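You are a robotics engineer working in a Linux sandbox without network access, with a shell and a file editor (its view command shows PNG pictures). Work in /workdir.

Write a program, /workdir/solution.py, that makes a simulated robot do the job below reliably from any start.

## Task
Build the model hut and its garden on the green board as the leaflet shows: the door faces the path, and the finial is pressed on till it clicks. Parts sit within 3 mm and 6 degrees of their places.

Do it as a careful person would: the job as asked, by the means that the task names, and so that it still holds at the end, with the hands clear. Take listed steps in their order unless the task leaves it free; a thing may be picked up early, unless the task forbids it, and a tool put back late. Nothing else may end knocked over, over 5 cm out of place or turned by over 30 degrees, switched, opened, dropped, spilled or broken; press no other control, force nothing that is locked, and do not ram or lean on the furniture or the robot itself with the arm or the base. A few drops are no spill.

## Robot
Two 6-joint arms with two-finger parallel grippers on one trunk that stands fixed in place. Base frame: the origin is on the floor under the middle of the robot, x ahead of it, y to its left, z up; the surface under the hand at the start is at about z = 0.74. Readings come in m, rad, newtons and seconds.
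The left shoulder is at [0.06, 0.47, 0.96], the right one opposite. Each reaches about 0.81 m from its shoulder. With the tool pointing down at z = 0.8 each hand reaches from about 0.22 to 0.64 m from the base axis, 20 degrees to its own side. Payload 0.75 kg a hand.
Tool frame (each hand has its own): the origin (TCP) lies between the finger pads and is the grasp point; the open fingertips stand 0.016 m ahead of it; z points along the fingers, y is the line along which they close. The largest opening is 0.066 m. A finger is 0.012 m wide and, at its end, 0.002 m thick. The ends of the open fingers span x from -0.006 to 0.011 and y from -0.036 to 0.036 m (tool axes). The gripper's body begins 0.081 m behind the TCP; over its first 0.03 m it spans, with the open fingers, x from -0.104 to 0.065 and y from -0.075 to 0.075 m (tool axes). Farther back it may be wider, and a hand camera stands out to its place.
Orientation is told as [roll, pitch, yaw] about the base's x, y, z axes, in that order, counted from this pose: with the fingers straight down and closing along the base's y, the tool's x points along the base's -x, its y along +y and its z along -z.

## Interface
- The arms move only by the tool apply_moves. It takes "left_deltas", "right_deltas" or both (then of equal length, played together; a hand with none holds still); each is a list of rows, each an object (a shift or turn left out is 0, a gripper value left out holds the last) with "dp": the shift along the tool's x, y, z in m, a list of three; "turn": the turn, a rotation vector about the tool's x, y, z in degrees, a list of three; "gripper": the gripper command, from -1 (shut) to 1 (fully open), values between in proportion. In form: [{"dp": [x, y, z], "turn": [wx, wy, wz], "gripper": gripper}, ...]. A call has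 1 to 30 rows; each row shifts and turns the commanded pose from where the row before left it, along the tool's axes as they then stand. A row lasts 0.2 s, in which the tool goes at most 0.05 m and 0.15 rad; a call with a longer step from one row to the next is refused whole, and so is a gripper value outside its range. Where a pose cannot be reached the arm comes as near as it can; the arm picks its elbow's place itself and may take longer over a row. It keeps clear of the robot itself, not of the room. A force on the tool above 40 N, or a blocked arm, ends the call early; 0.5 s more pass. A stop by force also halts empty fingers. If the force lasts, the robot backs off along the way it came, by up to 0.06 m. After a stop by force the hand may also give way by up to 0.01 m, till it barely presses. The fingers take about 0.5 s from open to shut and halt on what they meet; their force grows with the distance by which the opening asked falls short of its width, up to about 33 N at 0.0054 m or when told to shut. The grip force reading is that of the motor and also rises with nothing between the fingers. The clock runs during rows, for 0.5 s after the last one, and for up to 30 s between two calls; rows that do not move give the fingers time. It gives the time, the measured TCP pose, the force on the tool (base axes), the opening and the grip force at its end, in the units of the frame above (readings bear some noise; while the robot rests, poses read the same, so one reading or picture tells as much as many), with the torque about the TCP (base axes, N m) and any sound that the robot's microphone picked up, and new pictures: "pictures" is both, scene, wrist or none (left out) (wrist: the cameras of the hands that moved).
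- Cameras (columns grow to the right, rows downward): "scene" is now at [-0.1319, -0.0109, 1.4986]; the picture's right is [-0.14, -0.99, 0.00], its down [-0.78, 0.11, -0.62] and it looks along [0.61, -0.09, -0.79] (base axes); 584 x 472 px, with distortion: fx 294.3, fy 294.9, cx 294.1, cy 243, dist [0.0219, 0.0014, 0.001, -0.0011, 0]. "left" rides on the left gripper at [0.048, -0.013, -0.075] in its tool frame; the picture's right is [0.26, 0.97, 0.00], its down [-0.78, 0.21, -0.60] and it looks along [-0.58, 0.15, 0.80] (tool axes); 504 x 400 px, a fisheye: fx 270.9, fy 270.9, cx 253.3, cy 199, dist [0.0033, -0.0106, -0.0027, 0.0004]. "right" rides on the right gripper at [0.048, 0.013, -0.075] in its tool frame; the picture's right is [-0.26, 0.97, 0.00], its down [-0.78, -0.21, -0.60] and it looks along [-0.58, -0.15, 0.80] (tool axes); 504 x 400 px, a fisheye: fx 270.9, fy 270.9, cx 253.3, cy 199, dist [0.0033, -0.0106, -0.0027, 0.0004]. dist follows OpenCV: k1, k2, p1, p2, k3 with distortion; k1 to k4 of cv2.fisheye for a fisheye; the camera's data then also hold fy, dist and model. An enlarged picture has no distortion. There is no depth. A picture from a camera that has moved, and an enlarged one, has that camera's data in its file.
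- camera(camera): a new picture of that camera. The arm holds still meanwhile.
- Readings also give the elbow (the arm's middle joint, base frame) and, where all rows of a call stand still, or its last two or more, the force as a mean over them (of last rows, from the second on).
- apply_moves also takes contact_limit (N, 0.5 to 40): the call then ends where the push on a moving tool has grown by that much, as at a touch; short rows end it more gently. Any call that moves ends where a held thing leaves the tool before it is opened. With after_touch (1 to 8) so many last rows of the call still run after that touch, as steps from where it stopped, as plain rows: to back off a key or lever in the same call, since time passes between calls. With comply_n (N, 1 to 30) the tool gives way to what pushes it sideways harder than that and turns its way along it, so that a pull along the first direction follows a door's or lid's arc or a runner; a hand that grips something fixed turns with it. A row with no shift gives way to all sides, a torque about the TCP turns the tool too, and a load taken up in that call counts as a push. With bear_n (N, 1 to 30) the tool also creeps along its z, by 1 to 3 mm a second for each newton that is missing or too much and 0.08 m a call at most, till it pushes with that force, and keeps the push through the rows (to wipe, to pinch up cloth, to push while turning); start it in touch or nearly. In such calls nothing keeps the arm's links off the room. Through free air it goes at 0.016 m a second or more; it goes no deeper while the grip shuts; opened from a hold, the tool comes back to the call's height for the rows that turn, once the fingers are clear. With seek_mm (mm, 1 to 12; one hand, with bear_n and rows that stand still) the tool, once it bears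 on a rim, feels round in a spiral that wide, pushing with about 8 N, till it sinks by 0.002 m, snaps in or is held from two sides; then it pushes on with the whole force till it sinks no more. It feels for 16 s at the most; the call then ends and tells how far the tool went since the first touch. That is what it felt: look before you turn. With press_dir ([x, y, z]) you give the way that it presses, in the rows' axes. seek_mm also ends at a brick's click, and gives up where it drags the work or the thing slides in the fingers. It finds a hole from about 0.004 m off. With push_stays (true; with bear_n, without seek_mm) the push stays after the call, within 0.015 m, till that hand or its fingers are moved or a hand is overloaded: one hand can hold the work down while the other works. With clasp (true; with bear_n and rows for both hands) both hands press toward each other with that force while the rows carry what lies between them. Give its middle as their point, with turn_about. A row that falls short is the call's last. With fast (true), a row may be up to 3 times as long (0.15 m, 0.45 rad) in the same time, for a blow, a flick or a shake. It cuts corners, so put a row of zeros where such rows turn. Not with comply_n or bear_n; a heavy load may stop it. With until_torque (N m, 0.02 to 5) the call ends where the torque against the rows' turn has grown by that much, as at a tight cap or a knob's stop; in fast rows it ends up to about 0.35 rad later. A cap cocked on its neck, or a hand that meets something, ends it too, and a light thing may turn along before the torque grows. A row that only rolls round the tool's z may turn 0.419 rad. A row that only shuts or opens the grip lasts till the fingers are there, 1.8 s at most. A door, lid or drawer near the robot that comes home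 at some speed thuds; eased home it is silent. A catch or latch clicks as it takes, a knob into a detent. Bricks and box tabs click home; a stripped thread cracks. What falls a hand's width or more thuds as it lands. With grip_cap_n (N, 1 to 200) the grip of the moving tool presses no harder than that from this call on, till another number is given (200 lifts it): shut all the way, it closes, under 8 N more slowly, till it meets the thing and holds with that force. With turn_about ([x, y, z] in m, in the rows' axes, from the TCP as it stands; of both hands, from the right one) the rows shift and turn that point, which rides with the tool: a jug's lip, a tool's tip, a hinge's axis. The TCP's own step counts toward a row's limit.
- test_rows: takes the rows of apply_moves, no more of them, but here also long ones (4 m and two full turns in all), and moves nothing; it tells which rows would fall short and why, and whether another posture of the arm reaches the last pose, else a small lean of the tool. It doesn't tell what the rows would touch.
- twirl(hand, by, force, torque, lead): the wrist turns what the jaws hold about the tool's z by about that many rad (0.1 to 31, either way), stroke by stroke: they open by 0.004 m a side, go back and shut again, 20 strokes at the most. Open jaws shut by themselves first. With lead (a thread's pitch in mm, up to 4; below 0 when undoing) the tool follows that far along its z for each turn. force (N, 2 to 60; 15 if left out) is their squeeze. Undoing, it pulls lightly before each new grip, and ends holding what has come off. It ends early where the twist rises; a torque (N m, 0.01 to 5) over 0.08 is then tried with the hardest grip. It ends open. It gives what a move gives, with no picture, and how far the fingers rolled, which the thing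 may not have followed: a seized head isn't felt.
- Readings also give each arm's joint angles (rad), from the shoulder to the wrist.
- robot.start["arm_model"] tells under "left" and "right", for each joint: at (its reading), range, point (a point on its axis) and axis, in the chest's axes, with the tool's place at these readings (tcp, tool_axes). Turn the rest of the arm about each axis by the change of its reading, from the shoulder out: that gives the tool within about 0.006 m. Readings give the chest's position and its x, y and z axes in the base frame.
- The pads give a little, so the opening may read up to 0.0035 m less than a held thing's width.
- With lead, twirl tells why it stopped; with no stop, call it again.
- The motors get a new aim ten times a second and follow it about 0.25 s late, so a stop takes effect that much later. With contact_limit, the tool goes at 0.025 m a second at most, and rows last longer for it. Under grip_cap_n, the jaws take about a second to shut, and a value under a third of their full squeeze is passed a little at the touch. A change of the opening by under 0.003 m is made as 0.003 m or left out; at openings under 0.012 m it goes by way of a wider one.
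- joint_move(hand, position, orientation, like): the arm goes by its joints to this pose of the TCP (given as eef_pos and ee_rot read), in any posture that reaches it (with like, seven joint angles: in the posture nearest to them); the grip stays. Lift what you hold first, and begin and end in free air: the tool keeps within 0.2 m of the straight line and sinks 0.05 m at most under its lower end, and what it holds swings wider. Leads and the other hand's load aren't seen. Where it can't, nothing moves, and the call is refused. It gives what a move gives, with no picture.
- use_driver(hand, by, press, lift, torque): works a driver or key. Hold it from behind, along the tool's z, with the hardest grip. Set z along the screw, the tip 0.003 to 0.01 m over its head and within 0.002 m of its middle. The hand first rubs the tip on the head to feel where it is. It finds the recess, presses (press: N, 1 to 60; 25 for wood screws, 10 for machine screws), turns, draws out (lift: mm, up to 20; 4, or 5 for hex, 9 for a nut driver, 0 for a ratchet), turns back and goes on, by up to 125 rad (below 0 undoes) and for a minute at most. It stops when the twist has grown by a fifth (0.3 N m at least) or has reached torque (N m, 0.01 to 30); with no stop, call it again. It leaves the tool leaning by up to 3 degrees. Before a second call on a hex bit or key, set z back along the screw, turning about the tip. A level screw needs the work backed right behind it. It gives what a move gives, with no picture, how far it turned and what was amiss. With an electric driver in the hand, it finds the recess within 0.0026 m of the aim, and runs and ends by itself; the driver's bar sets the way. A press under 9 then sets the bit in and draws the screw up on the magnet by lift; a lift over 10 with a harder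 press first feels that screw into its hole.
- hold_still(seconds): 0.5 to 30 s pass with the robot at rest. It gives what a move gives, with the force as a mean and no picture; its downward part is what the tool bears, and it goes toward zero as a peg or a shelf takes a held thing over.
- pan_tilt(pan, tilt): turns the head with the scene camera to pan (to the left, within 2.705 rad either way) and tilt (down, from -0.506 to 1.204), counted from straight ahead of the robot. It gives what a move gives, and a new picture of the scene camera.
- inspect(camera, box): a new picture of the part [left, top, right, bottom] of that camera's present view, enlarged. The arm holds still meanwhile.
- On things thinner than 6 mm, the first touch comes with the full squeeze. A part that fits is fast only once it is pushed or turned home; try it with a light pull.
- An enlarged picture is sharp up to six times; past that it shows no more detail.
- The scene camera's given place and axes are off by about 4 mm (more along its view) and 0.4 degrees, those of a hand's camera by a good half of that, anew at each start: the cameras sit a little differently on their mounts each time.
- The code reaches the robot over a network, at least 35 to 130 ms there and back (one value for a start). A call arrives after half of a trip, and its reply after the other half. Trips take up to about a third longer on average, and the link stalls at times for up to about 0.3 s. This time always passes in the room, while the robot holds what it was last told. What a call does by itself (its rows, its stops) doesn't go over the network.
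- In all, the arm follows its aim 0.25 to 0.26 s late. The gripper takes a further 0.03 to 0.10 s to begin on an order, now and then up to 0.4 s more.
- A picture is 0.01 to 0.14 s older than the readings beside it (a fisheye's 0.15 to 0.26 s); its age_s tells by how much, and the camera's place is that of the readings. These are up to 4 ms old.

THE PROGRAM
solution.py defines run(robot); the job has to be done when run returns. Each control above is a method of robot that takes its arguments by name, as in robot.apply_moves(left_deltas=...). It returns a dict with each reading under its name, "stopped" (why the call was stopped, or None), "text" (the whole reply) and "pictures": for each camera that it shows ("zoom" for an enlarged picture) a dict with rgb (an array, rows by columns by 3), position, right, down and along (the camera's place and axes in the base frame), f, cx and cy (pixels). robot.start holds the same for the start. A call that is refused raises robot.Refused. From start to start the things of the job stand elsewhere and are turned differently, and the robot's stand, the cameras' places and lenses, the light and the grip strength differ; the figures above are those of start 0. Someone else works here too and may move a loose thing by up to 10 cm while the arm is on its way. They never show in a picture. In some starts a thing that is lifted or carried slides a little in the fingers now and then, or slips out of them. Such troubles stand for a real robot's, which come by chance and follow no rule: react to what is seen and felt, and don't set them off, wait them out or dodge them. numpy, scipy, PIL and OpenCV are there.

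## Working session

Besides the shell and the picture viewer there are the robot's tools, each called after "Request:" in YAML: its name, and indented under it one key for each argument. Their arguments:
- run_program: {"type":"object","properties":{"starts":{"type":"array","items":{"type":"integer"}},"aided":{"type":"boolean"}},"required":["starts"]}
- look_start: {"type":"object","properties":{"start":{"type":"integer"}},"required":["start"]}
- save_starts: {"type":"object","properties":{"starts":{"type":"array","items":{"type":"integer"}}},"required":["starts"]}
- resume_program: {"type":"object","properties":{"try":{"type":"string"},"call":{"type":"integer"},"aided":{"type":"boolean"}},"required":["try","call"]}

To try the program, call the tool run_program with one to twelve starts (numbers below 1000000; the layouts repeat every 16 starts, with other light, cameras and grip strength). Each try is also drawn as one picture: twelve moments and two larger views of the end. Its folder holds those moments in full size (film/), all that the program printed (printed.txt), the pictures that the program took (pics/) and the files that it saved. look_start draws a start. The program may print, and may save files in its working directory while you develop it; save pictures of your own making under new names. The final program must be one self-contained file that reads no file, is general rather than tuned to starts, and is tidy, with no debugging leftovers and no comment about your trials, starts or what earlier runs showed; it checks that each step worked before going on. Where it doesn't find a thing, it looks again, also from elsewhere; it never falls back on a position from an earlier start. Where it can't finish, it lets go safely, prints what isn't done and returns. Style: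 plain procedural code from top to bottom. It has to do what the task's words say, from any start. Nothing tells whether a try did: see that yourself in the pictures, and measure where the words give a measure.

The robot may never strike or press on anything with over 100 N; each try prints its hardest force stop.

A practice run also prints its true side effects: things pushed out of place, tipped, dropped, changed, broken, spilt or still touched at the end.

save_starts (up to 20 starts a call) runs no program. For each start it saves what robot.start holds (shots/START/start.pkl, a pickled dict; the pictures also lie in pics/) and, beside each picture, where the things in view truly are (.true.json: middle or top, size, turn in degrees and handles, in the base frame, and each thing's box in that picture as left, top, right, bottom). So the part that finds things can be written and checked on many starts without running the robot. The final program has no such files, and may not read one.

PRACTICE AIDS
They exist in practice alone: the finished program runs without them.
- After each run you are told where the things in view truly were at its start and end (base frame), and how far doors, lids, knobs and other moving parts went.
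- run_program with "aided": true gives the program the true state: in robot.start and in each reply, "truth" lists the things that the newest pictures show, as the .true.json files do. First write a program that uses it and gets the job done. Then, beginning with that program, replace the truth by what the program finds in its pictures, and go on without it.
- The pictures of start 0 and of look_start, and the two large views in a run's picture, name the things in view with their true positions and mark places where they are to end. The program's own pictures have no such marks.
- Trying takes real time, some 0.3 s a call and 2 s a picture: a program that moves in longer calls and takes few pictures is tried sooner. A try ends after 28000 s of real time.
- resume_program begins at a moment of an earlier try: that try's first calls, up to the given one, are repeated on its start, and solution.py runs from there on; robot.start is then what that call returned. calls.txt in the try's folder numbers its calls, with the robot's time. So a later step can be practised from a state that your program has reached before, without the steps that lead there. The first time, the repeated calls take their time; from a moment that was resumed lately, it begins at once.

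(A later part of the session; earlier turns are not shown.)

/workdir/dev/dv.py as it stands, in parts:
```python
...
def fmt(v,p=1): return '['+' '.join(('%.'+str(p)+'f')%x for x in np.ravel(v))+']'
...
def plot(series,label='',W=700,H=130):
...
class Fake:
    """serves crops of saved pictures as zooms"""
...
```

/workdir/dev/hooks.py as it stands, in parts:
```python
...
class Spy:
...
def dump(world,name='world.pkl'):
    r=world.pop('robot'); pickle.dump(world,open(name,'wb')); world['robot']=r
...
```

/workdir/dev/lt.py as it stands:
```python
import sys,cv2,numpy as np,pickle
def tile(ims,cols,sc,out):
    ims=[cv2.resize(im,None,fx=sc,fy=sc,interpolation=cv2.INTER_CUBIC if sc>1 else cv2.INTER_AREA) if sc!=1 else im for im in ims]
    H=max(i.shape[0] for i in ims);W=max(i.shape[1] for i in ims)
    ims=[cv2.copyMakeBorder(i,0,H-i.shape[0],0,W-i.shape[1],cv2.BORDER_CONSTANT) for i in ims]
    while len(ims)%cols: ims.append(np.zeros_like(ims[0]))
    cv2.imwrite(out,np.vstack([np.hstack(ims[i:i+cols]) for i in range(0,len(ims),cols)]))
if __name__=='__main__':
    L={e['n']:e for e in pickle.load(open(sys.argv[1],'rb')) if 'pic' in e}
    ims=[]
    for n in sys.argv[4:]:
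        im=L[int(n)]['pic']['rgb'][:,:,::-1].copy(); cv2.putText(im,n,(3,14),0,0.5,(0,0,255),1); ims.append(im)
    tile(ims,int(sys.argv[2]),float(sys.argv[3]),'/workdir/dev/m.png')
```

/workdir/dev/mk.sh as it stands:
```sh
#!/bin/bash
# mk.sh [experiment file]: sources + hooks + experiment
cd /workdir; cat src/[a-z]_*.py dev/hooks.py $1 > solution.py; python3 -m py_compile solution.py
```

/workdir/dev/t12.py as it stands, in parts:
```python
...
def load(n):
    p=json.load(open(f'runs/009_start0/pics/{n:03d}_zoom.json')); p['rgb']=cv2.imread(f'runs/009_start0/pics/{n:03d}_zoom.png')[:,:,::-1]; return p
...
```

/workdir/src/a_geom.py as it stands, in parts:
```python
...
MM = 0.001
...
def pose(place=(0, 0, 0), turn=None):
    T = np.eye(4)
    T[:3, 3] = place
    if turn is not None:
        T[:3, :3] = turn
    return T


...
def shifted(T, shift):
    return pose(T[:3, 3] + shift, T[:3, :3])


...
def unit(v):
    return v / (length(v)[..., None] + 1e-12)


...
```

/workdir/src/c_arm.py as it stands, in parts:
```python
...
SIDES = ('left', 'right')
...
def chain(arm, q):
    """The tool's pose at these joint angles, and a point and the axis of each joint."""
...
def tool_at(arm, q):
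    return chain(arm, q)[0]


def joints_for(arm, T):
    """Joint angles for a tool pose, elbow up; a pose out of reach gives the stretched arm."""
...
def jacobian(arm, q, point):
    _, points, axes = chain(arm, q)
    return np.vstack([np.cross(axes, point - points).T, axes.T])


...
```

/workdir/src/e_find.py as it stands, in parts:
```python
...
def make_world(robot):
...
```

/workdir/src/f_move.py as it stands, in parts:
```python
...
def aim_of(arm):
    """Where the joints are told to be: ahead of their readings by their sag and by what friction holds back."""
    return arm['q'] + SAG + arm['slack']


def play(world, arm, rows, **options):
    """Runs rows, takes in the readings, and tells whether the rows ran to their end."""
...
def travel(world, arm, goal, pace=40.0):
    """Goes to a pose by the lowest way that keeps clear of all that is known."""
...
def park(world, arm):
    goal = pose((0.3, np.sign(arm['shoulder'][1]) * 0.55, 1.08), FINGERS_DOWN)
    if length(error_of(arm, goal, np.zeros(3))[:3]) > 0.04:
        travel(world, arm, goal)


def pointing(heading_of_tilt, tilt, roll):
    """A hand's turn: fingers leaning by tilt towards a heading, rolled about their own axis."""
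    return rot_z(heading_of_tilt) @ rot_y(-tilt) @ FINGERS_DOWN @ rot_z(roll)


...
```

```bash
cd /workdir; for f in r1 r2 r3 e7 e8; do echo "== $f"; head -c 1500 dev/$f.py; done; grep -n -A8 "def lag_of" -r src_old runs/*/solution.py 2>/dev/null | head -20; ls runs/010_start0 runs/011_start0
```

```text
== r1
exec(open('/workdir/dev/ba.py').read())
st=pickle.load(open('/workdir/shots/0/start.pkl','rb')); arms={h:make_arm(h,st) for h in SIDES}
board,rack,stand,parts=start0(); parts=parts[:13]
parts[12]['T'][0,3]-=0.003
par=dict(pw=20,ridge=6,core=10,ph=80,wt=6,ww=64,wh=70,dw=24,dh=42,dt=1.5,winw=26,winz0=30,winz1=52,wint=1.5,panew=10,panex=6,paneh=9,panez=41,panedz=5.5,
 fw=52,fb=14,ft=6,pkw=9,pitch=14,sh=36,top=42,r0=24,r1=29,rt=3,br=13,bh=42,bc=1,
 f0=11,f1=12,f2=11,f3=7,f4=3,f5=1,fh=30,sl=212,sw=32,sz=16,so=22,hx0=-7,hx1=5,hy0=4,hy1=8,hz=14,hx2=1,gx0=-7,gx1=5,gz=14)
def build(p):
    globals().update({'_'+k:v for k,v in p.items()})
    c=(_pw-_ridge)/2
    out={'post':[box(span(x,_ridge),span(y,_ridge),(0,_ph),'bark') for x in(-c,c) for y in(-c,c)]+[box(span(0,_core),span(0,_core),(0,_ph-.02),'bark')]}
    w=[box(span(0,_ww),span(0,_wt),(0,_wh),'wall')]
    out['plain wall']=w
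    out['door wall']=w+[box(span(0,_dw),(-3-_dt,-2.5),(0.5,_dh),'bark')]
    out['window wall']=w+[box(span(0,_winw),(-3-_wint,-2.5),(_winz0,_winz1),'white')]+[box(span(x,_panew),(-3.1-_wint,-3-_wint),span(z,_paneh),'pane') for x in(-_panex,_panex) for z in(_panez-_panedz,_panez+_panedz)]
    f=[box(span(0,_fw),span(0,_ft),(0,_fb),'white'),box(span(0,46),span(0,_rt),(_r0,_r1),'white')]
    for x in np.array([-1.5,-.5,.5,1.5])*_pitch:
        o=[(x-_pkw/2,_fb-1),(x+_pkw/2,_fb-1),(x+_pkw/2,_sh),(x,_top),(x-_pkw/2,_sh)]
        f.append(hull([(a,y,z) for a,z in o for y in(-_ft/2,_ft/2)],'white'))
    out['fen== r2
exec(open('/workdir/dev/ba.py').read())
st=pickle.load(open('/workdir/shots/0/start.pkl','rb')); arms={h:make_arm(h,st) for h in SIDES}
board,rack,stand,parts=start0(); parts=parts[13:]
par=dict(l0=70,lz0=6,l1=63,lz1=28,lp=12,lh=42,m0=64,m1=50,mz1=20,mp=12,mh=34,s0=50,sm=31,s1=12,sz1=24,sp=6,sh=38,ch=1,tr=8,tz=55,tp=4,th=95,
 w0=22,w1=28,wz1=7,wz2=15,w3=20,wh=24,wo=4.5,c0=14,c1=19,c2=20,c3=17,c4=10,c5=2,cz=29,sw=36,sz=12)
def build(p):
    globals().update({'_'+k:v for k,v in p.items()})
    return {'large roof': turned([(_l0,_lz0),(_l1,_lz1)],'tile')+turned([(_lp,_lz1),(_lp,_lh-_ch),(_lp-_ch,_lh)],'peg'),
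    'medium roof': turned([(_m0,0),(_m1,_mz1)],'tile')+turned([(_mp,_mz1),(_mp,_mh-_ch),(_mp-_ch,_mh)],'peg'),
    'small roof': turned([(_s0,0),(_sm,12),(_s1,_sz1)],'tile')+turned([(_sp,_sz1),(_sp,_sh-_ch),(_sp-_ch,_sh)],'peg'),
    'trunk': turned([(_tr,0),(_tr,_tz)],'bark')+turned([(_tp,_tz),(_tp,_th-1),(_tp-1,_th)],'peg'),
    'wide crown': turned([(_w0,0),(_w1,_wz1),(_w1,_wz2),(_w3,_wh)],'fir')+turned([(_wo,_wh),(_wo,_wh+.05)],'dark',flat=True),
    'small crown': turned([(_c0,0),(_c1,5),(_c2,12),(_c3,20),(_c4,26),(_c5,_cz)],'leaf'),
    'stand':[box(span(0,_sw),span(0,_sw),(0,_sz),'holder')]}
views,cams=views005([9,10,11,12,64,65,66,67,71,72,73,77,78,79,83,84,88,89],arms)
things=parts+[stand]
for t in things: t['solids']=build(par)[t['name']]
for c in cams.values():
    vs=[v for v in views if v['camera']['parent'] is c]
    r=fit(vs if c['name']=='head' else vs[:2],t== r3
exec(open('/workdir/dev/ba.py').read())
P=pickle.load(open('/workdir/dev/poses.pkl','rb'))
par=dict(L=260,W=200,H=20,so=21,hx=-35,hy=30,hs=38,sl=53,sw=7,sy=-80,f0=-92.5,f1=25,f2=92.5,tr=8.5,tx=90,ty=52,br=13.5,bx=66,by=-22,p0=23,p1=11,py0=-99,py1=-10,px=-35)
def build(p):
    globals().update({'_'+k:v for k,v in p.items()})
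    top=(20,20.05)
    s=[box(span(0,_L),span(0,_W),(20-_H,20),'lawn')]
    s+=[box(span(_hx+a*_hs,_so),span(_hy+b*_hs,_so),top,'hole',True) for a in(-1,1) for b in(-1,1)]
    s+=[box(span(x,_sl),span(_sy,_sw),top,'hole',True) for x in(_f0,_f1,_f2)]
    s+=turned([(_tr,20),(_tr,20.05)],'hole',(_tx,_ty),True)+turned([(_br,20),(_br,20.05)],'hole',(_bx,_by),True)
    return {'board':s+[hull([(x,y,z) for x,y in[(_px-_p0,_py0),(_px+_p0,_py0),(_px+_p1,_py1),(_px-_p1,_py1)] for z in top],'path',True)]}
board=start0()[0]
views,cams=views005([13,14,15,16],{})
fit(views,[board],[(cams['scene'],doubt(3,0.3))])
loose=[(cams['scene'],doubt(3,0.3))]
st=pickle.load(open('/workdir/shots/0/start.pkl','rb')); arms={h:make_arm(h,st) for h in SIDES}
L=load('/workdir/runs/006_start0/log.pkl')
for e in P:
    if e['s']==0 and e['tag']=='pose' and e['h']=='right':
        arm=arms['right']; arm['hand']['T']=e['true']; arm['q']=e['q']
        v=make_view(L[e['n']]['pic'],arm['camera']); hide_arms(v,[arm]); v['camera']=body('c',T=placed(arm['camera'])); v['n']=e['n']
        views.append(v); loose.append((v['camera'],doubt(1,0.3)))
sig={k:1 for k in par}; sig.update(L=0.1,W=0.1)
g== e7
def run(robot):
    world=make_world(Spy(robot))
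    for arm in world['arms']: park(world,arm)
    survey(world); state(world)
    for arm in world['arms'][::-1]:
        calibrate(world,arm); state(world)
        if arm['name']=='right': park(world,arm)
    arm,other=world['arms']; post=world['parts'][3]
    G=pose((0,0,0.070),pointing(np.pi/2,0.2,0)); O=np.array([0,0,0.01])
    set_grip(world,arm,40)
    travel(world,arm,shifted(placed(post)@G,UP*0.045))
    fit(world,[take(world,arm['camera'])],known(world),[post])
    settle(world,arm,shifted(placed(post)@G,UP*0.035),O,(0.7,0.7,3,0.6,0.6,0.6))
    fit(world,[take(world,arm['camera'],middle_of(post),0.06),scene_view(world,post)],known(world),[post])
    follow(world,arm,straight(arm,placed(arm['hand']),shifted(placed(post)@G,UP*0.003)),10)
    settle(world,arm,placed(post)@G,O,(0.4,0.4,1.0,0.5,0.5,0.5))
    fit(world,[take(world,arm['camera'],middle_of(post),0.06),scene_view(world,post)],known(world),[post])
    log('in hand',sd(G@inverse(placed(arm['hand']))@placed(post)))
    set_grip(world,arm,0); log('w',arm['opening'],world['reply']['left_grasp_force'])
    loosen(world,post,doubt(1,1,(0,0,0.01)))
    fit(world,[take(world,arm['camera'],middle_of(post),0.06),scene_view(world,post)],known(world),[post])
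    log('in hand',sd(G@inverse(placed(arm['hand']))@placed(post)))
    attach(world,post,arm['hand']); arm['holds']=post
    follow(world,arm,straight(arm,placed(arm['hand']),shifted(placed(arm['hand']),UP*0.03)),10)
  == e8
def run(robot):
    world=make_world(Spy(robot)); out=[]; rng=np.random.default_rng(0)
    arm,other=world['arms']; park(world,other)
    def go(aims,tag,rest=0):
        rows=rows_through(arm,aims,40)+[{}]*rest
        play(world,arm,rows); out.append((tag,joints_for(arm,arm['aim']),arm['q'].copy(),np.array(world['reply']['left_joint angles']),arm['force'],world['reply']['t']))
    R=np.eye(6)[5]
    for T in [pose((0.45,0.05,0.93),pointing(-0.8,0.3,0.5))]:
        travel(world,arm,T); a=joints_for(arm,arm['aim']); go([a],'start')
        for j in range(6):
            st=[1,3,3,1.5,2,2][j]*1e-3
            for s,n in((1,10),(-1,18),(1,14)):
                for i in range(n):
                    a=a+np.eye(6)[j]*st*s; go([a+R*0.028,a],'j%d'%j,1)
        for d in (0.012,0.018,0.04):
            for s,n in((1,10),(-1,18),(1,14)):
                for i in range(n):
                    a=a+np.eye(6)[4]*0.002*s; go([a+R*d,a],'d%g'%d,0)
    pickle.dump(out,open('out.pkl','wb'))
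runs/009_start0/solution.py:1026:def lag_of(arm):
runs/009_start0/solution.py-1027-    """How far each joint is from its aim, its usual sag aside."""
runs/009_start0/solution.py-1028-    return joints_for(arm, arm['aim']) - arm['q'] - arm['sag']
runs/009_start0/solution.py-1029-
runs/009_start0/solution.py-1030-
runs/009_start0/solution.py-1031-def play(world, arm, rows, **options):
runs/009_start0/solution.py-1032-    """Runs rows, takes in the readings, and tells whether the rows ran to their end."""
runs/009_start0/solution.py-1033-    for first in range(0, len(rows), 30):
runs/009_start0/solution.py-1034-        reply = world['robot'].apply_moves(**{arm['name'] + '_deltas': rows[first:first + 30]}, **options)
--
runs/010_start0/solution.py:1026:def lag_of(arm):
runs/010_start0/solution.py-1027-    """How far each joint is from its aim, its usual sag aside."""
runs/010_start0/solution.py-1028-    return joints_for(arm, arm['aim']) - arm['q'] - arm['sag']
runs/010_start0/solution.py-1029-
runs/010_start0/solution.py-1030-
runs/010_start0/solution.py-1031-def play(world, arm, rows, **options):
runs/010_start0/solution.py-1032-    """Runs rows, takes in the readings, and tells whether the rows ran to their end."""
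runs/010_start0/solution.py-1033-    for first in range(0, len(rows), 30):
runs/010_start0/solution.py-1034-        reply = world['robot'].apply_moves(**{arm['name'] + '_deltas': rows[first:first + 30]}, **options)
--
runs/010_start0:
calls.txt
film
film.png
log.txt
out.pkl
pics
printed.txt
solution.py

runs/011_start0:
calls.txt
film
film.png
log.txt
out.pkl
pics
printed.txt
solution.py
```

```bash
cd /workdir; cat > dev/e11.py <<'E'
def run(robot):
    world=make_world(Spy(robot)); out=[]; rng=np.random.default_rng(0)
    for arm,other in (world['arms'],world['arms'][::-1]):
        park(world,other); s=np.sign(arm['shoulder'][1]); n=arm['name']
        for k,T in enumerate([pose((0.45,0.05*s,0.90),pointing(-0.8*s,0.1,0.5)),pose((0.36,0.30*s,0.90),pointing(0,0,0)),pose((0.45,0.0,0.90),pointing(-0.8*s,0.6,0))]):
            travel(world,arm,T); A=tool_at(arm,aim_of(arm)); off=np.zeros(3)
            for i in range(45):
                if i%5==0: d=unit(rng.normal(size=3)-off/0.012)*rng.choice([1.5,3,4])*MM
                off=off+d
                play(world,arm,[{'dp':(A[:3,:3].T@d).tolist()}]+[{}]*(1 if i%2 else 4))
                r=world['reply']
                out.append((n,k,i,joints_for(arm,shifted(A,off)),arm['q'].copy(),np.array(r[n+'_force']+r[n+'_moment']),jacobian(arm,arm['q'],arm['read'][:3,3]),r['text'] if i<2 else ''))
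    pickle.dump(out,open('out.pkl','wb'))
E
dev/mk.sh dev/e11.py
```

```text
(no output)
```

Request:
run_program:
  starts: [2,7]

```text
start 2: the program ran to its end; ended at 379 s after 278 calls; force stops 0; side effects: none; picture: runs/015_start2/film.png
truly, at the start (base frame, m): green garden board middle [0.43, 0.054, 0.75], turned -85.0 degrees; grooved corner post middle [0.52, 0.445, 0.784], turned -90.0 degrees; grooved corner post middle [0.52, 0.385, 0.784], turned -90.0 degrees; grooved corner post middle [0.52, 0.325, 0.784], turned -90.0 degrees; grooved corner post middle [0.52, 0.265, 0.784], turned -90.0 degrees; plain wall panel middle [0.455, 0.3, 0.779], turned -90.0 degrees; window wall panel middle [0.39, 0.41, 0.779], turned -90.0 degrees; window wall panel middle [0.455, 0.41, 0.779], turned -90.0 degrees; door wall panel middle [0.39, 0.3, 0.779], turned -90.0 degrees; large roof tier middle [0.508, -0.203, 0.765], turned -94.0 degrees; medium roof tier middle [0.343, -0.188, 0.761], turned -94.0 degrees; small roof tier middle [0.302, -0.322, 0.763], turned -94.0 degrees; tree trunk middle [0.544, -0.346, 0.791], turned -94.0 degrees; wide tree crown middle [0.411, -0.339, 0.756], turned -94.0 degrees; small tree crown middle [0.487, -0.342, 0.758], turned -94.0 degrees; rain barrel middle [0.27, 0.41, 0.765], turned -90.0 degrees
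truly, at the end (base frame, m): green garden board middle [0.43, 0.054, 0.75], turned -85.0 degrees; grooved corner post middle [0.52, 0.445, 0.784], turned -90.0 degrees; grooved corner post middle [0.52, 0.385, 0.784], turned -90.0 degrees; grooved corner post middle [0.52, 0.325, 0.784], turned -90.0 degrees; grooved corner post middle [0.52, 0.265, 0.784], turned -90.0 degrees; plain wall panel middle [0.455, 0.3, 0.779], turned -90.0 degrees; window wall panel middle [0.39, 0.41, 0.779], turned -90.0 degrees; window wall panel middle [0.455, 0.41, 0.779], turned -90.0 degrees; door wall panel middle [0.39, 0.3, 0.779], turned -90.0 degrees; large roof tier middle [0.508, -0.203, 0.765], turned -94.0 degrees; medium roof tier middle [0.343, -0.188, 0.761], turned -94.0 degrees; small roof tier middle [0.302, -0.322, 0.763], turned -94.0 degrees; tree trunk middle [0.544, -0.346, 0.791], turned -94.0 degrees; wide tree crown middle [0.411, -0.339, 0.756], turned -94.0 degrees; small tree crown middle [0.487, -0.342, 0.758], turned -94.0 degrees; rain barrel middle [0.27, 0.41, 0.765], turned -90.0 degrees

start 7: the program ran to its end; ended at 368 s after 278 calls; force stops 0; side effects: none; picture: runs/015_start7/film.png
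truly, at the start (base frame, m): green garden board middle [0.507, 0.002, 0.75], turned -89.0 degrees; grooved corner post middle [0.62, 0.395, 0.784], turned -90.0 degrees; grooved corner post middle [0.62, 0.335, 0.784], turned -90.0 degrees; grooved corner post middle [0.62, 0.275, 0.784], turned -90.0 degrees; grooved corner post middle [0.62, 0.215, 0.784], turned -90.0 degrees; plain wall panel middle [0.555, 0.25, 0.779], turned -90.0 degrees; window wall panel middle [0.49, 0.36, 0.779], turned -90.0 degrees; window wall panel middle [0.555, 0.36, 0.779], turned -90.0 degrees; door wall panel middle [0.49, 0.25, 0.779], turned -90.0 degrees; large roof tier middle [0.596, -0.268, 0.765], turned -97.0 degrees; medium roof tier middle [0.433, -0.244, 0.761], turned -97.0 degrees; small roof tier middle [0.385, -0.376, 0.763], turned -97.0 degrees; tree trunk middle [0.625, -0.412, 0.791], turned -97.0 degrees; wide tree crown middle [0.493, -0.398, 0.756], turned -97.0 degrees; small tree crown middle [0.568, -0.406, 0.758], turned -97.0 degrees; rain barrel middle [0.37, 0.36, 0.765], turned -90.0 degrees
truly, at the end (base frame, m): green garden board middle [0.507, 0.002, 0.75], turned -89.0 degrees; grooved corner post middle [0.62, 0.395, 0.784], turned -90.0 degrees; grooved corner post middle [0.62, 0.335, 0.784], turned -90.0 degrees; grooved corner post middle [0.62, 0.275, 0.784], turned -90.0 degrees; grooved corner post middle [0.62, 0.215, 0.784], turned -90.0 degrees; plain wall panel middle [0.555, 0.25, 0.779], turned -90.0 degrees; window wall panel middle [0.49, 0.36, 0.779], turned -90.0 degrees; window wall panel middle [0.555, 0.36, 0.779], turned -90.0 degrees; door wall panel middle [0.49, 0.25, 0.779], turned -90.0 degrees; large roof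 tier middle [0.596, -0.268, 0.765], turned -97.0 degrees; medium roof tier middle [0.433, -0.244, 0.761], turned -97.0 degrees; small roof tier middle [0.385, -0.376, 0.763], turned -97.0 degrees; wide tree crown middle [0.493, -0.398, 0.756], turned -97.0 degrees; small tree crown middle [0.568, -0.406, 0.758], turned -97.0 degrees; rain barrel middle [0.37, 0.36, 0.765], turned -90.0 degrees; picket fence middle [0.425, 0.388, 0.765], turned -90.0 degrees
```

```bash
cd /workdir; cat > dev/a7.py <<'E'
exec(open('/workdir/dev/dv.py').read())
ims=[]
for st in (2,7):
    out=pickle.load(open(f'/workdir/runs/015_start{st}/out.pkl','rb'))
    if st==2: print(out[0][7])
    for n in SIDES:
        for k in range(3):
            o=[x for x in out if x[0]==n and x[1]==k]
            lag=np.array([x[3]-x[4] for x in o]); tau=np.array([-x[6].T@x[5] for x in o]); q=np.array([x[4] for x in o])
            res=[];K=[]
            for j in range(6):
                A=np.c_[lag[:,j],np.ones(len(o))]; c=np.linalg.lstsq(A,tau[:,j],rcond=None)[0]; K.append(c[0]); r=tau[:,j]-A@c
                res.append((r[0::2].std(),r[1::2].std()))
            print(st,n[0],k,'K',fmt(K,0),'res',fmt(np.array(res)[:,0],2),fmt(np.array(res)[:,1],2),'hi',fmt(np.percentile(tau,90,0),2),'lo',fmt(np.percentile(tau,10,0),2))
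            if st==2 and n=='left' and k<2:
                for j in range(5): ims.append(plot([tau[:,j]/K[j]*1e3,lag[:,j]*1e3-np.mean(lag[:,j]-tau[:,j]/K[j])*1e3,np.r_[0,np.diff(q[:,j])]*1e3],'pose %d joint %d'%(k,j)))
cv2.imwrite('/workdir/dev/m.png',np.hstack([np.vstack(ims[:5]),np.vstack(ims[5:])]))
E
python3 dev/a7.py
```

```text
t: 9.1
left_eef_pos: [0.4497, 0.0494, 0.8944]
left_ee_rot: [0.045, -0.072, -1.302]
left_force: [-15.4, 16.0, -2.7]
left_mean force: [-15.13, 16.14, -2.35]
left_moment: [-0.24, -0.15, 0.04]
left_gripper_width: 0.0661
left_grasp_force: 0.1
left_joint angles: [0.827, 0.81, 0.0, 0.864, -0.009, 1.384, -0.473]
left_elbow: [0.2351, 0.2799, 1.1241]
right_eef_pos: [0.2968, -0.5504, 1.078]
right_ee_rot: [0.012, -0.005, -0.002]
right_force: [8.0, -2.5, 4.5]
right_mean force: [7.31, -2.59, 4.71]
right_moment: [0.15, 0.27, -0.02]
right_gripper_width: 0.0661
right_grasp_force: 0.0
right_joint angles: [-0.339, -0.358, 0.0, 1.876, 0.012, 1.623, -0.337]
right_elbow: [0.013, -0.454, 1.262]
left joints allow a turn about the tool's z of: [2.443, -3.491]
chest position: [-0.0001, -0.0, 0.9598]
chest axes: [[1.0, 0.0, 0.0], [0.0, 1.0, 0.0], [0.0, 0.0, 1.0]]
head pan, tilt: [0.131, 0.784]
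2 l 0 K [69 -83 369 -8 -472 6] res [0.32 1.93 2.53 0.12 2.75 0.02] [0.24 1.91 3.10 0.09 3.44 0.02] hi [0.45 2.48 6.43 0.16 5.61 0.04] lo [-0.36 -2.97 -5.83 -0.12 -4.51 -0.03]
2 l 1 K [41 16 401 -17 79 5] res [0.24 0.83 1.18 0.14 1.41 0.04] [0.24 0.85 1.24 0.17 1.38 0.03] hi [0.31 1.23 3.23 0.15 2.31 0.05] lo [-0.36 -0.98 -3.71 -0.27 -1.76 -0.05]
2 l 2 K [41 1 352 -1 -405 -8] res [0.33 1.23 1.45 0.06 1.56 0.04] [0.29 1.07 1.43 0.06 1.64 0.04] hi [0.74 0.53 4.15 0.12 2.74 0.07] lo [-0.10 -2.40 -4.08 -0.05 -2.36 -0.08]
2 r 0 K [66 -114 327 27 -447 4] res [0.22 1.07 4.05 0.09 3.64 0.02] [0.31 1.45 3.83 0.11 3.50 0.03] hi [0.26 2.57 6.39 0.08 5.24 0.02] lo [-0.45 -2.85 -5.88 -0.17 -4.62 -0.04]
2 r 1 K [32 72 323 33 -78 -1] res [0.22 0.91 1.27 0.12 1.25 0.04] [0.20 0.96 0.96 0.11 1.24 0.04] hi [0.32 1.09 3.70 0.15 2.16 0.04] lo [-0.30 -1.55 -2.36 -0.18 -1.05 -0.06]
2 r 2 K [178 14 397 -7 -257 -12] res [0.42 0.98 1.73 0.09 1.84 0.06] [0.33 0.81 1.91 0.06 1.97 0.05] hi [0.80 -0.03 4.07 0.09 2.63 0.08] lo [-0.57 -1.97 -4.17 -0.11 -2.49 -0.08]
7 l 0 K [34 -101 399 -15 -563 6] res [0.27 1.58 2.51 0.14 2.55 0.02] [0.25 1.70 2.64 0.10 2.81 0.02] hi [0.33 2.41 6.26 0.21 5.44 0.05] lo [-0.39 -2.91 -5.78 -0.13 -4.55 -0.03]
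7 l 1 K [34 35 349 19 48 3] res [0.21 0.78 1.02 0.15 1.30 0.03] [0.19 0.76 0.84 0.12 1.33 0.03] hi [0.32 1.38 2.72 0.17 2.12 0.02] lo [-0.30 -0.85 -3.35 -0.22 -1.52 -0.06]
7 l 2 K [83 -16 378 -6 -246 -14] res [0.27 0.98 1.90 0.05 1.63 0.06] [0.34 0.71 1.48 0.06 1.61 0.07] hi [0.64 0.05 4.23 0.07 2.71 0.09] lo [-0.38 -2.19 -4.33 -0.06 -2.37 -0.08]
7 r 0 K [67 -109 234 37 -323 6] res [0.19 0.82 4.05 0.10 3.50 0.02] [0.28 0.83 4.41 0.09 3.98 0.02] hi [0.38 2.19 6.08 0.09 4.96 0.02] lo [-0.38 -2.75 -5.67 -0.20 -4.49 -0.05]
7 r 1 K [50 84 317 3 -43 3] res [0.17 0.87 1.32 0.11 1.22 0.03] [0.22 0.89 1.16 0.12 1.09 0.03] hi [0.17 1.41 3.62 0.15 2.11 0.05] lo [-0.37 -1.52 -2.45 -0.14 -0.72 -0.02]
7 r 2 K [164 13 489 9 -330 -10] res [0.38 0.85 0.95 0.09 1.55 0.06] [0.36 0.77 1.54 0.07 1.72 0.06] hi [0.66 0.23 3.89 0.09 2.64 0.09] lo [-0.52 -1.64 -3.86 -0.15 -2.40 -0.09]
```

```bash
cd /workdir; cat > dev/a7.py <<'E'
exec(open('/workdir/dev/dv.py').read())
ims=[]
for st in (2,):
    out=pickle.load(open(f'/workdir/runs/015_start{st}/out.pkl','rb'))
    for n in SIDES[:1]:
        for k in range(3):
            o=[x for x in out if x[0]==n and x[1]==k]
            lag=np.array([x[3]-x[4] for x in o]); W=np.array([x[5] for x in o]); q=np.array([x[4] for x in o])
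            A=np.c_[lag*1e3,np.ones(len(o))]; c=np.linalg.lstsq(A,W,rcond=None)[0]; print(k,'res',fmt((W-A@c).std(0),2),'sd',fmt(W.std(0),2)); print(c[:6].T)
            J=o[20][6]; print('J^-T',np.linalg.inv(J.T)[:3])
            if k<2:
                tau=np.array([-x[6][:3].T@x[5][:3] for x in o])
                for j in range(5): ims.append(plot([tau[:,j]/tau[:,j].std()*lag[:,j].std()*1e3,(lag[:,j]-lag[:,j].mean())*1e3,np.r_[0,np.diff(q[:,j])]*1e3],'pose %d joint %d'%(k,j)))
cv2.imwrite('/workdir/dev/m.png',np.hstack([np.vstack(ims[:5]),np.vstack(ims[5:])]))
E
python3 dev/a7.py
```

```text
0 res [3.93 4.25 1.21 0.09 0.10 0.02] sd [13.68 15.25 2.65 0.19 0.18 0.03]
[[-2.1  -0.77  0.34  0.03 -0.15  1.02]
 [ 2.26  0.85 -0.47  0.14  0.   -1.21]
 [-0.67  0.09  0.28 -0.27  0.08  0.31]
 [-0.05 -0.01 -0.   -0.03 -0.03  0.03]
 [-0.06 -0.01 -0.    0.01 -0.03  0.04]
 [-0.    0.   -0.    0.   -0.    0.01]]
J^-T [[ 1.31  4.45 -8.46 -0.12  4.    1.36]
 [ 1.16 -5.03  9.58 -0.09 -4.56  1.12]
 [ 0.   -0.18 -2.99 -0.    3.17  0.03]]
1 res [1.72 1.11 1.00 0.07 0.11 0.03] sd [6.33 3.73 2.85 0.13 0.23 0.04]
[[ 0.4  -0.38  0.72 -0.6   0.19 -0.45]
 [-0.33  0.17 -0.41  0.36 -0.13  0.18]
 [ 0.24  0.32  0.43 -0.04 -0.03 -0.24]
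 [ 0.02  0.    0.01 -0.03 -0.02 -0.02]
 [ 0.04  0.01  0.02 -0.01 -0.03 -0.03]
 [ 0.01 -0.   -0.    0.01  0.    0.  ]]
J^-T [[ 1.33  2.66 -3.42 -0.07  0.78  1.34]
 [ 2.58 -1.37  1.75 -0.15 -0.33  2.66]
 [-0.   -1.49 -1.81  0.04  3.3  -0.09]]
2 res [2.18 2.58 0.71 0.09 0.08 0.02] sd [9.20 11.21 2.12 0.18 0.22 0.04]
[[-0.59 -0.51  0.3   1.42  0.15  1.17]
 [ 0.53  0.66 -0.36 -1.6  -0.22 -1.29]
 [-0.03  0.25  0.25  0.05  0.04  0.04]
 [-0.01 -0.01 -0.    0.04 -0.03  0.04]
 [-0.03 -0.01  0.    0.03 -0.01  0.03]
 [-0.   -0.    0.    0.01 -0.    0.  ]]
J^-T [[ 1.52  2.2  -3.99 -1.6   1.66  2.64]
 [ 1.23 -2.74  4.96 -0.88 -2.31  1.62]
 [-0.   -1.26 -1.26 -0.28  2.51  0.35]]
```

View /workdir/dev/m.png

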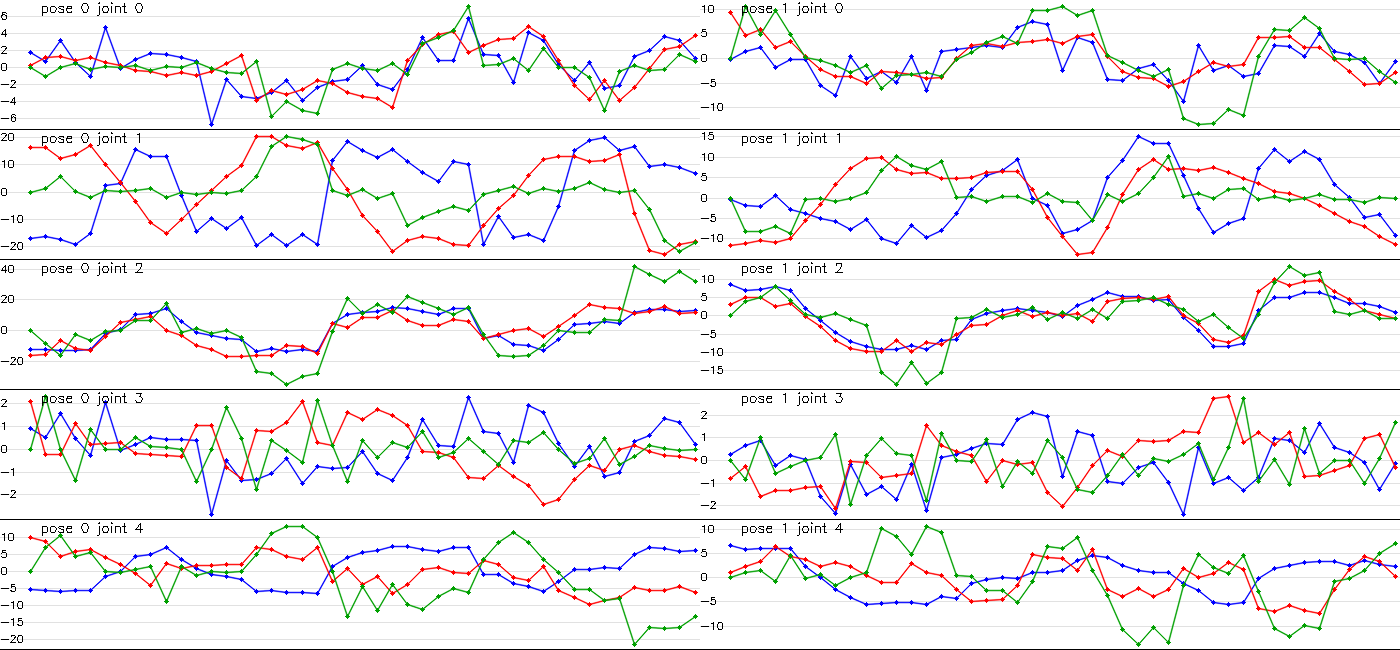

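```bash
cd /workdir; cat > dev/a7.py <<'E'
exec(open('/workdir/dev/dv.py').read())
ims=[]
for st in (2,7):
    w=make_world(Fake(pickle.load(open(f'/workdir/shots/{st}/start.pkl','rb')),[]))
    out=pickle.load(open(f'/workdir/runs/015_start{st}/out.pkl','rb'))
    for arm in w['arms']:
        n=arm['name']
        for k in range(3):
            o=[x for x in out if x[0]==n and x[1]==k]
            lag=np.array([x[3]-x[4] for x in o]); q=np.array([x[4] for x in o])
            tau=[]
            for x in o:
                J=jacobian(arm,x[4],chain(arm,x[4])[1][3]); tau.append(np.r_[-J[:3,:3].T@x[5][:3],-J[3:,3:].T@x[5][3:]])
            tau=np.array(tau); res=[];K=[]
            for j in range(6):
                A=np.c_[lag[:,j],np.ones(len(o))]; c=np.linalg.lstsq(A,tau[:,j],rcond=None)[0]; K.append(c[0]); r=tau[:,j]-A@c
                res.append((r[0::2].std(),r[1::2].std()))
            print(st,n[0],k,'K',fmt(K,0),'res',fmt(np.array(res)[:,0],2),'hi',fmt(np.percentile(tau,90,0),2),'lo',fmt(np.percentile(tau,10,0),2))
            if st==2 and n=='left' and k<2:
                for j in range(5): ims.append(plot([tau[:,j]/tau[:,j].std()*lag[:,j].std()*1e3,(lag[:,j]-lag[:,j].mean())*1e3,np.r_[0,np.diff(q[:,j])]*1e3],'pose %d joint %d'%(k,j)))
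cv2.imwrite('/workdir/dev/m.png',np.hstack([np.vstack(ims[:5]),np.vstack(ims[5:])]))
E
python3 dev/a7.py
```

```text
2 l 0 K [73 166 92 35 38 6] res [0.30 0.60 0.53 0.03 0.17 0.02] hi [0.45 2.04 1.31 0.08 0.29 0.04] lo [-0.38 -4.16 -1.40 -0.05 -0.30 -0.03]
2 l 1 K [49 185 219 15 56 5] res [0.22 0.45 0.43 0.06 0.14 0.04] hi [0.33 1.37 1.65 0.06 0.30 0.05] lo [-0.39 -2.52 -1.81 -0.11 -0.30 -0.05]
2 l 2 K [51 158 152 12 63 -8] res [0.26 0.49 0.58 0.07 0.18 0.04] hi [0.68 1.78 1.50 0.10 0.30 0.07] lo [-0.17 -3.94 -1.98 -0.10 -0.29 -0.08]
2 r 0 K [71 153 68 20 40 4] res [0.22 0.88 0.76 0.02 0.23 0.02] hi [0.28 2.07 1.25 -0.00 0.37 0.02] lo [-0.44 -3.82 -1.47 -0.07 -0.37 -0.04]
2 r 1 K [30 206 208 41 73 -1] res [0.21 0.51 0.53 0.04 0.12 0.04] hi [0.30 1.58 1.67 0.09 0.38 0.04] lo [-0.32 -2.89 -2.08 -0.10 -0.37 -0.06]
2 r 2 K [105 178 156 12 63 -12] res [0.31 0.46 0.79 0.08 0.20 0.06] hi [0.46 2.13 1.57 0.10 0.38 0.08] lo [-0.44 -3.54 -1.95 -0.09 -0.37 -0.08]
7 l 0 K [37 157 88 -9 47 6] res [0.27 0.70 0.55 0.09 0.19 0.02] hi [0.34 2.02 1.16 0.13 0.35 0.05] lo [-0.38 -3.69 -1.38 -0.09 -0.37 -0.03]
7 l 1 K [40 177 186 34 64 3] res [0.21 0.44 0.56 0.04 0.12 0.03] hi [0.32 1.27 1.71 0.04 0.37 0.02] lo [-0.32 -2.56 -1.85 -0.11 -0.36 -0.06]
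7 l 2 K [93 160 168 31 51 -14] res [0.21 0.52 0.71 0.06 0.24 0.06] hi [0.49 1.36 1.56 0.12 0.37 0.09] lo [-0.35 -3.42 -1.97 -0.11 -0.38 -0.08]
7 r 0 K [76 137 46 39 26 6] res [0.18 0.91 0.83 0.03 0.29 0.02] hi [0.36 2.02 0.90 0.00 0.39 0.02] lo [-0.39 -3.85 -1.57 -0.08 -0.38 -0.05]
7 r 1 K [54 209 229 31 79 3] res [0.17 0.32 0.46 0.04 0.12 0.03] hi [0.20 1.57 1.66 0.11 0.39 0.05] lo [-0.36 -2.78 -1.89 -0.01 -0.39 -0.02]
7 r 2 K [95 177 192 21 79 -10] res [0.32 0.41 0.52 0.06 0.19 0.06] hi [0.41 2.10 1.47 0.11 0.39 0.09] lo [-0.50 -3.17 -1.72 -0.10 -0.38 -0.09]
```

```bash
cd /workdir; cat > dev/a7.py <<'E'
exec(open('/workdir/dev/dv.py').read())
rows=[]
for st in (2,7):
    w=make_world(Fake(pickle.load(open(f'/workdir/shots/{st}/start.pkl','rb')),[]))
    out=pickle.load(open(f'/workdir/runs/015_start{st}/out.pkl','rb'))
    for arm in w['arms']:
        n=arm['name']; ims=[np.full((220,290,3),255,np.uint8) for j in range(5)]
        for k in range(3):
            o=[x for x in out if x[0]==n and x[1]==k]
            q=np.array([x[4] for x in o]); tau=[]
            for x in o:
                J=jacobian(arm,x[4],chain(arm,x[4])[1][3]); tau.append(np.r_[-J[:3,:3].T@x[5][:3],-J[3:,3:].T@x[5][3:]])
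            tau=np.array(tau)[1:]; dq=np.diff(q,axis=0)
            for j in range(5):
                S=[1,5,3,0.2,0.5][j]; D=[10,15,25,4,15][j]
                cv2.line(ims[j],(145,0),(145,220),(200,200,200)); cv2.line(ims[j],(0,110),(290,110),(200,200,200)); cv2.rectangle(ims[j],(0,0),(289,219),(0,0,0))
                cv2.putText(ims[j],'%d%s j%d tau+-%g dq+-%g'%(st,n[0],j,S,D),(3,12),0,0.4,(0,0,0))
                for a,b in zip(tau[:,j],dq[:,j]): cv2.circle(ims[j],(int(145+145*np.clip(b*1e3/D,-.98,.98)),int(110-110*a/S)),2,[(255,0,0),(0,0,255),(0,160,0)][k],-1)
        rows.append(np.hstack(ims))
cv2.imwrite('/workdir/dev/m.png',np.vstack(rows))
E
python3 dev/a7.py
```

```text
(no output)
```

View /workdir/dev/m.png

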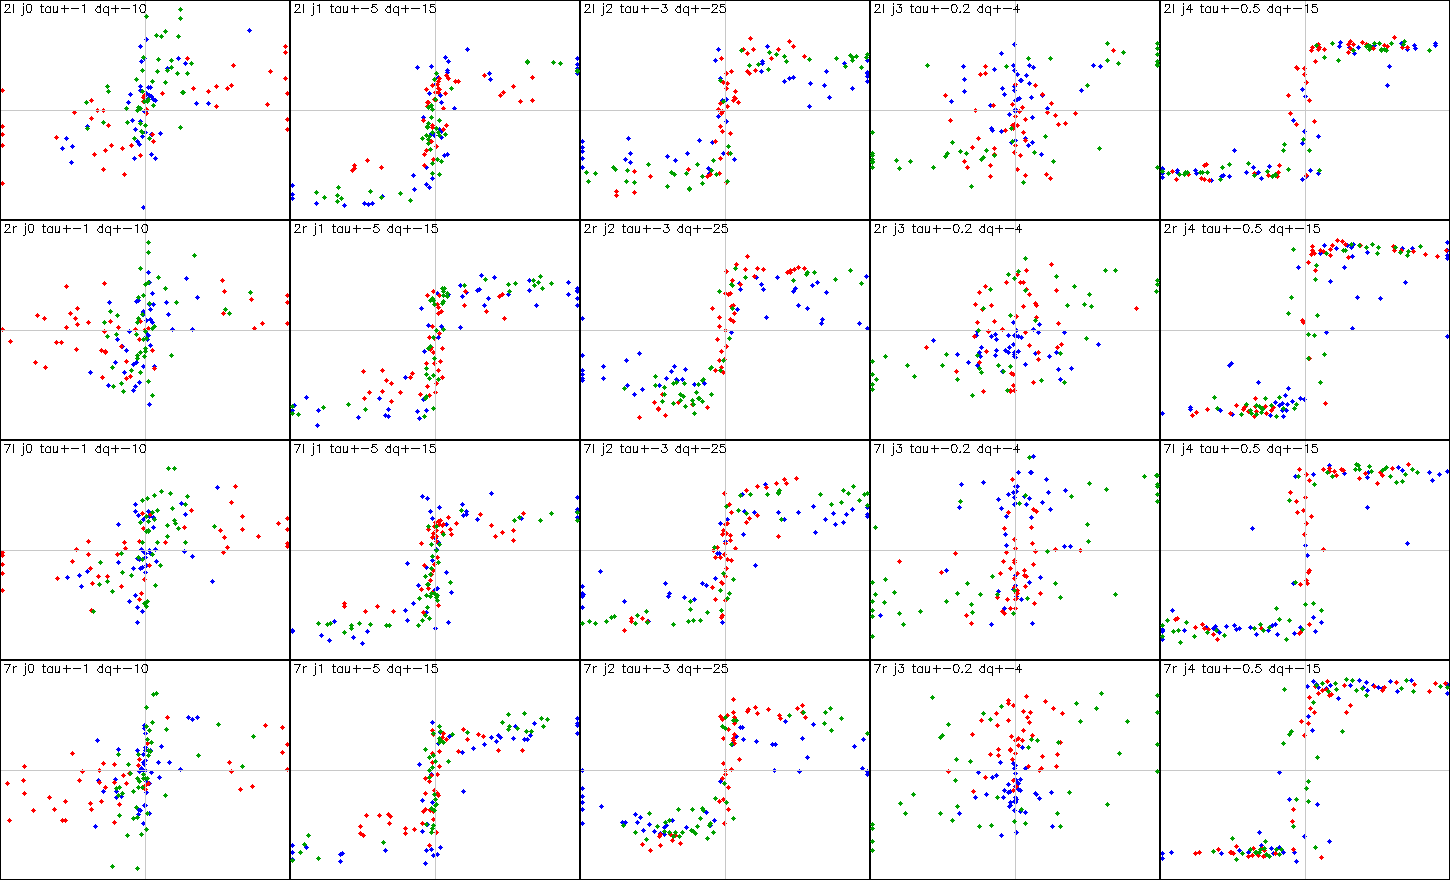

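```bash
cd /workdir; sed -i 's/tau.append(np.r_\[-J\[:3,:3\].T@x\[5\]\[:3\],-J\[3:,3:\].T@x\[5\]\[3:\]\])/tau.append(-J.T@x[5])/' dev/a7.py; cat >> dev/a7.py <<'E'
for st in (2,7):
    w=make_world(Fake(pickle.load(open(f'/workdir/shots/{st}/start.pkl','rb')),[]))
    out=pickle.load(open(f'/workdir/runs/015_start{st}/out.pkl','rb'))
    for arm in w['arms']:
        n=arm['name']
        for k in range(3):
            o=[x for x in out if x[0]==n and x[1]==k]
            lag=np.array([x[3]-x[4] for x in o]); q=np.array([x[4] for x in o])
            tau=np.array([-jacobian(arm,x[4],chain(arm,x[4])[1][3]).T@x[5] for x in o]); res=[];K=[];hi=[];lo=[]
            dq=np.diff(q,axis=0)
            for j in range(6):
                A=np.c_[lag[:,j],np.ones(len(o))]; c=np.linalg.lstsq(A,tau[:,j],rcond=None)[0]; K.append(c[0]); res.append((tau[:,j]-A@c).std())
                hi.append(np.median(np.r_[tau[1:,j][dq[:,j]>0.002]]) if (dq[:,j]>0.002).any() else 0); lo.append(np.median(tau[1:,j][dq[:,j]<-0.002]) if (dq[:,j]<-0.002).any() else 0)
            print(st,n[0],k,'K',fmt(K,0),'res',fmt(res,2),'hi',fmt(hi,2),'lo',fmt(lo,2))
E
python3 dev/a7.py
```

```text
2 l 0 K [67 176 75 35 38 6] res [0.27 0.70 0.44 0.03 0.17 0.02] hi [0.39 2.06 0.64 0.08 0.29 0.01] lo [-0.32 -4.31 -1.01 0.00 -0.29 -0.01]
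2 l 1 K [44 175 194 15 56 5] res [0.23 0.35 0.43 0.06 0.15 0.03] hi [0.18 1.16 1.34 0.11 0.29 0.01] lo [-0.17 -2.31 -1.67 0.00 -0.29 -0.03]
2 l 2 K [60 175 129 12 63 -8] res [0.26 0.54 0.47 0.07 0.17 0.04] hi [0.38 2.41 1.15 0.09 0.28 -0.07] lo [0.04 -4.22 -1.47 -0.09 -0.28 0.05]
2 r 0 K [67 171 48 20 40 4] res [0.26 0.86 0.64 0.02 0.22 0.02] hi [0.29 2.00 0.72 -0.03 0.34 -0.01] lo [-0.28 -3.99 -0.95 -0.02 -0.35 -0.04]
2 r 1 K [31 198 172 41 73 -1] res [0.21 0.38 0.37 0.04 0.12 0.04] hi [0.20 1.24 1.27 0.04 0.36 -0.02] lo [-0.03 -2.47 -1.72 -0.03 -0.36 0.01]
2 r 2 K [114 191 131 12 63 -12] res [0.30 0.43 0.67 0.07 0.20 0.05] hi [0.25 2.10 1.16 0.08 0.36 -0.05] lo [-0.10 -3.88 -1.51 -0.08 -0.36 0.06]
7 l 0 K [32 172 67 -9 47 6] res [0.26 0.57 0.44 0.09 0.19 0.02] hi [0.14 2.10 0.65 0.00 0.35 0.03] lo [-0.19 -4.04 -0.95 -0.12 -0.36 -0.02]
7 l 1 K [37 164 162 34 64 3] res [0.20 0.33 0.37 0.04 0.13 0.03] hi [0.21 1.17 1.36 0.00 0.36 -0.01] lo [-0.12 -2.26 -1.56 -0.03 -0.36 -0.03]
7 l 2 K [108 185 134 31 51 -14] res [0.25 0.36 0.53 0.07 0.21 0.06] hi [0.30 1.83 1.16 0.11 0.36 -0.07] lo [-0.39 -3.74 -1.59 -0.10 -0.36 0.08]
7 r 0 K [70 156 31 39 26 6] res [0.23 1.07 0.61 0.02 0.29 0.02] hi [0.44 1.91 0.45 0.00 0.38 0.00] lo [-0.08 -3.99 -1.05 0.00 -0.37 -0.01]
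7 r 1 K [49 199 184 31 79 3] res [0.19 0.30 0.34 0.04 0.12 0.03] hi [0.02 1.22 1.21 0.00 0.38 0.04] lo [-0.20 -2.45 -1.55 0.00 -0.38 0.02]
7 r 2 K [100 194 157 21 79 -10] res [0.30 0.39 0.47 0.06 0.19 0.06] hi [0.20 2.10 1.13 0.09 0.37 -0.07] lo [-0.88 -3.96 -1.32 -0.08 -0.37 0.06]
```

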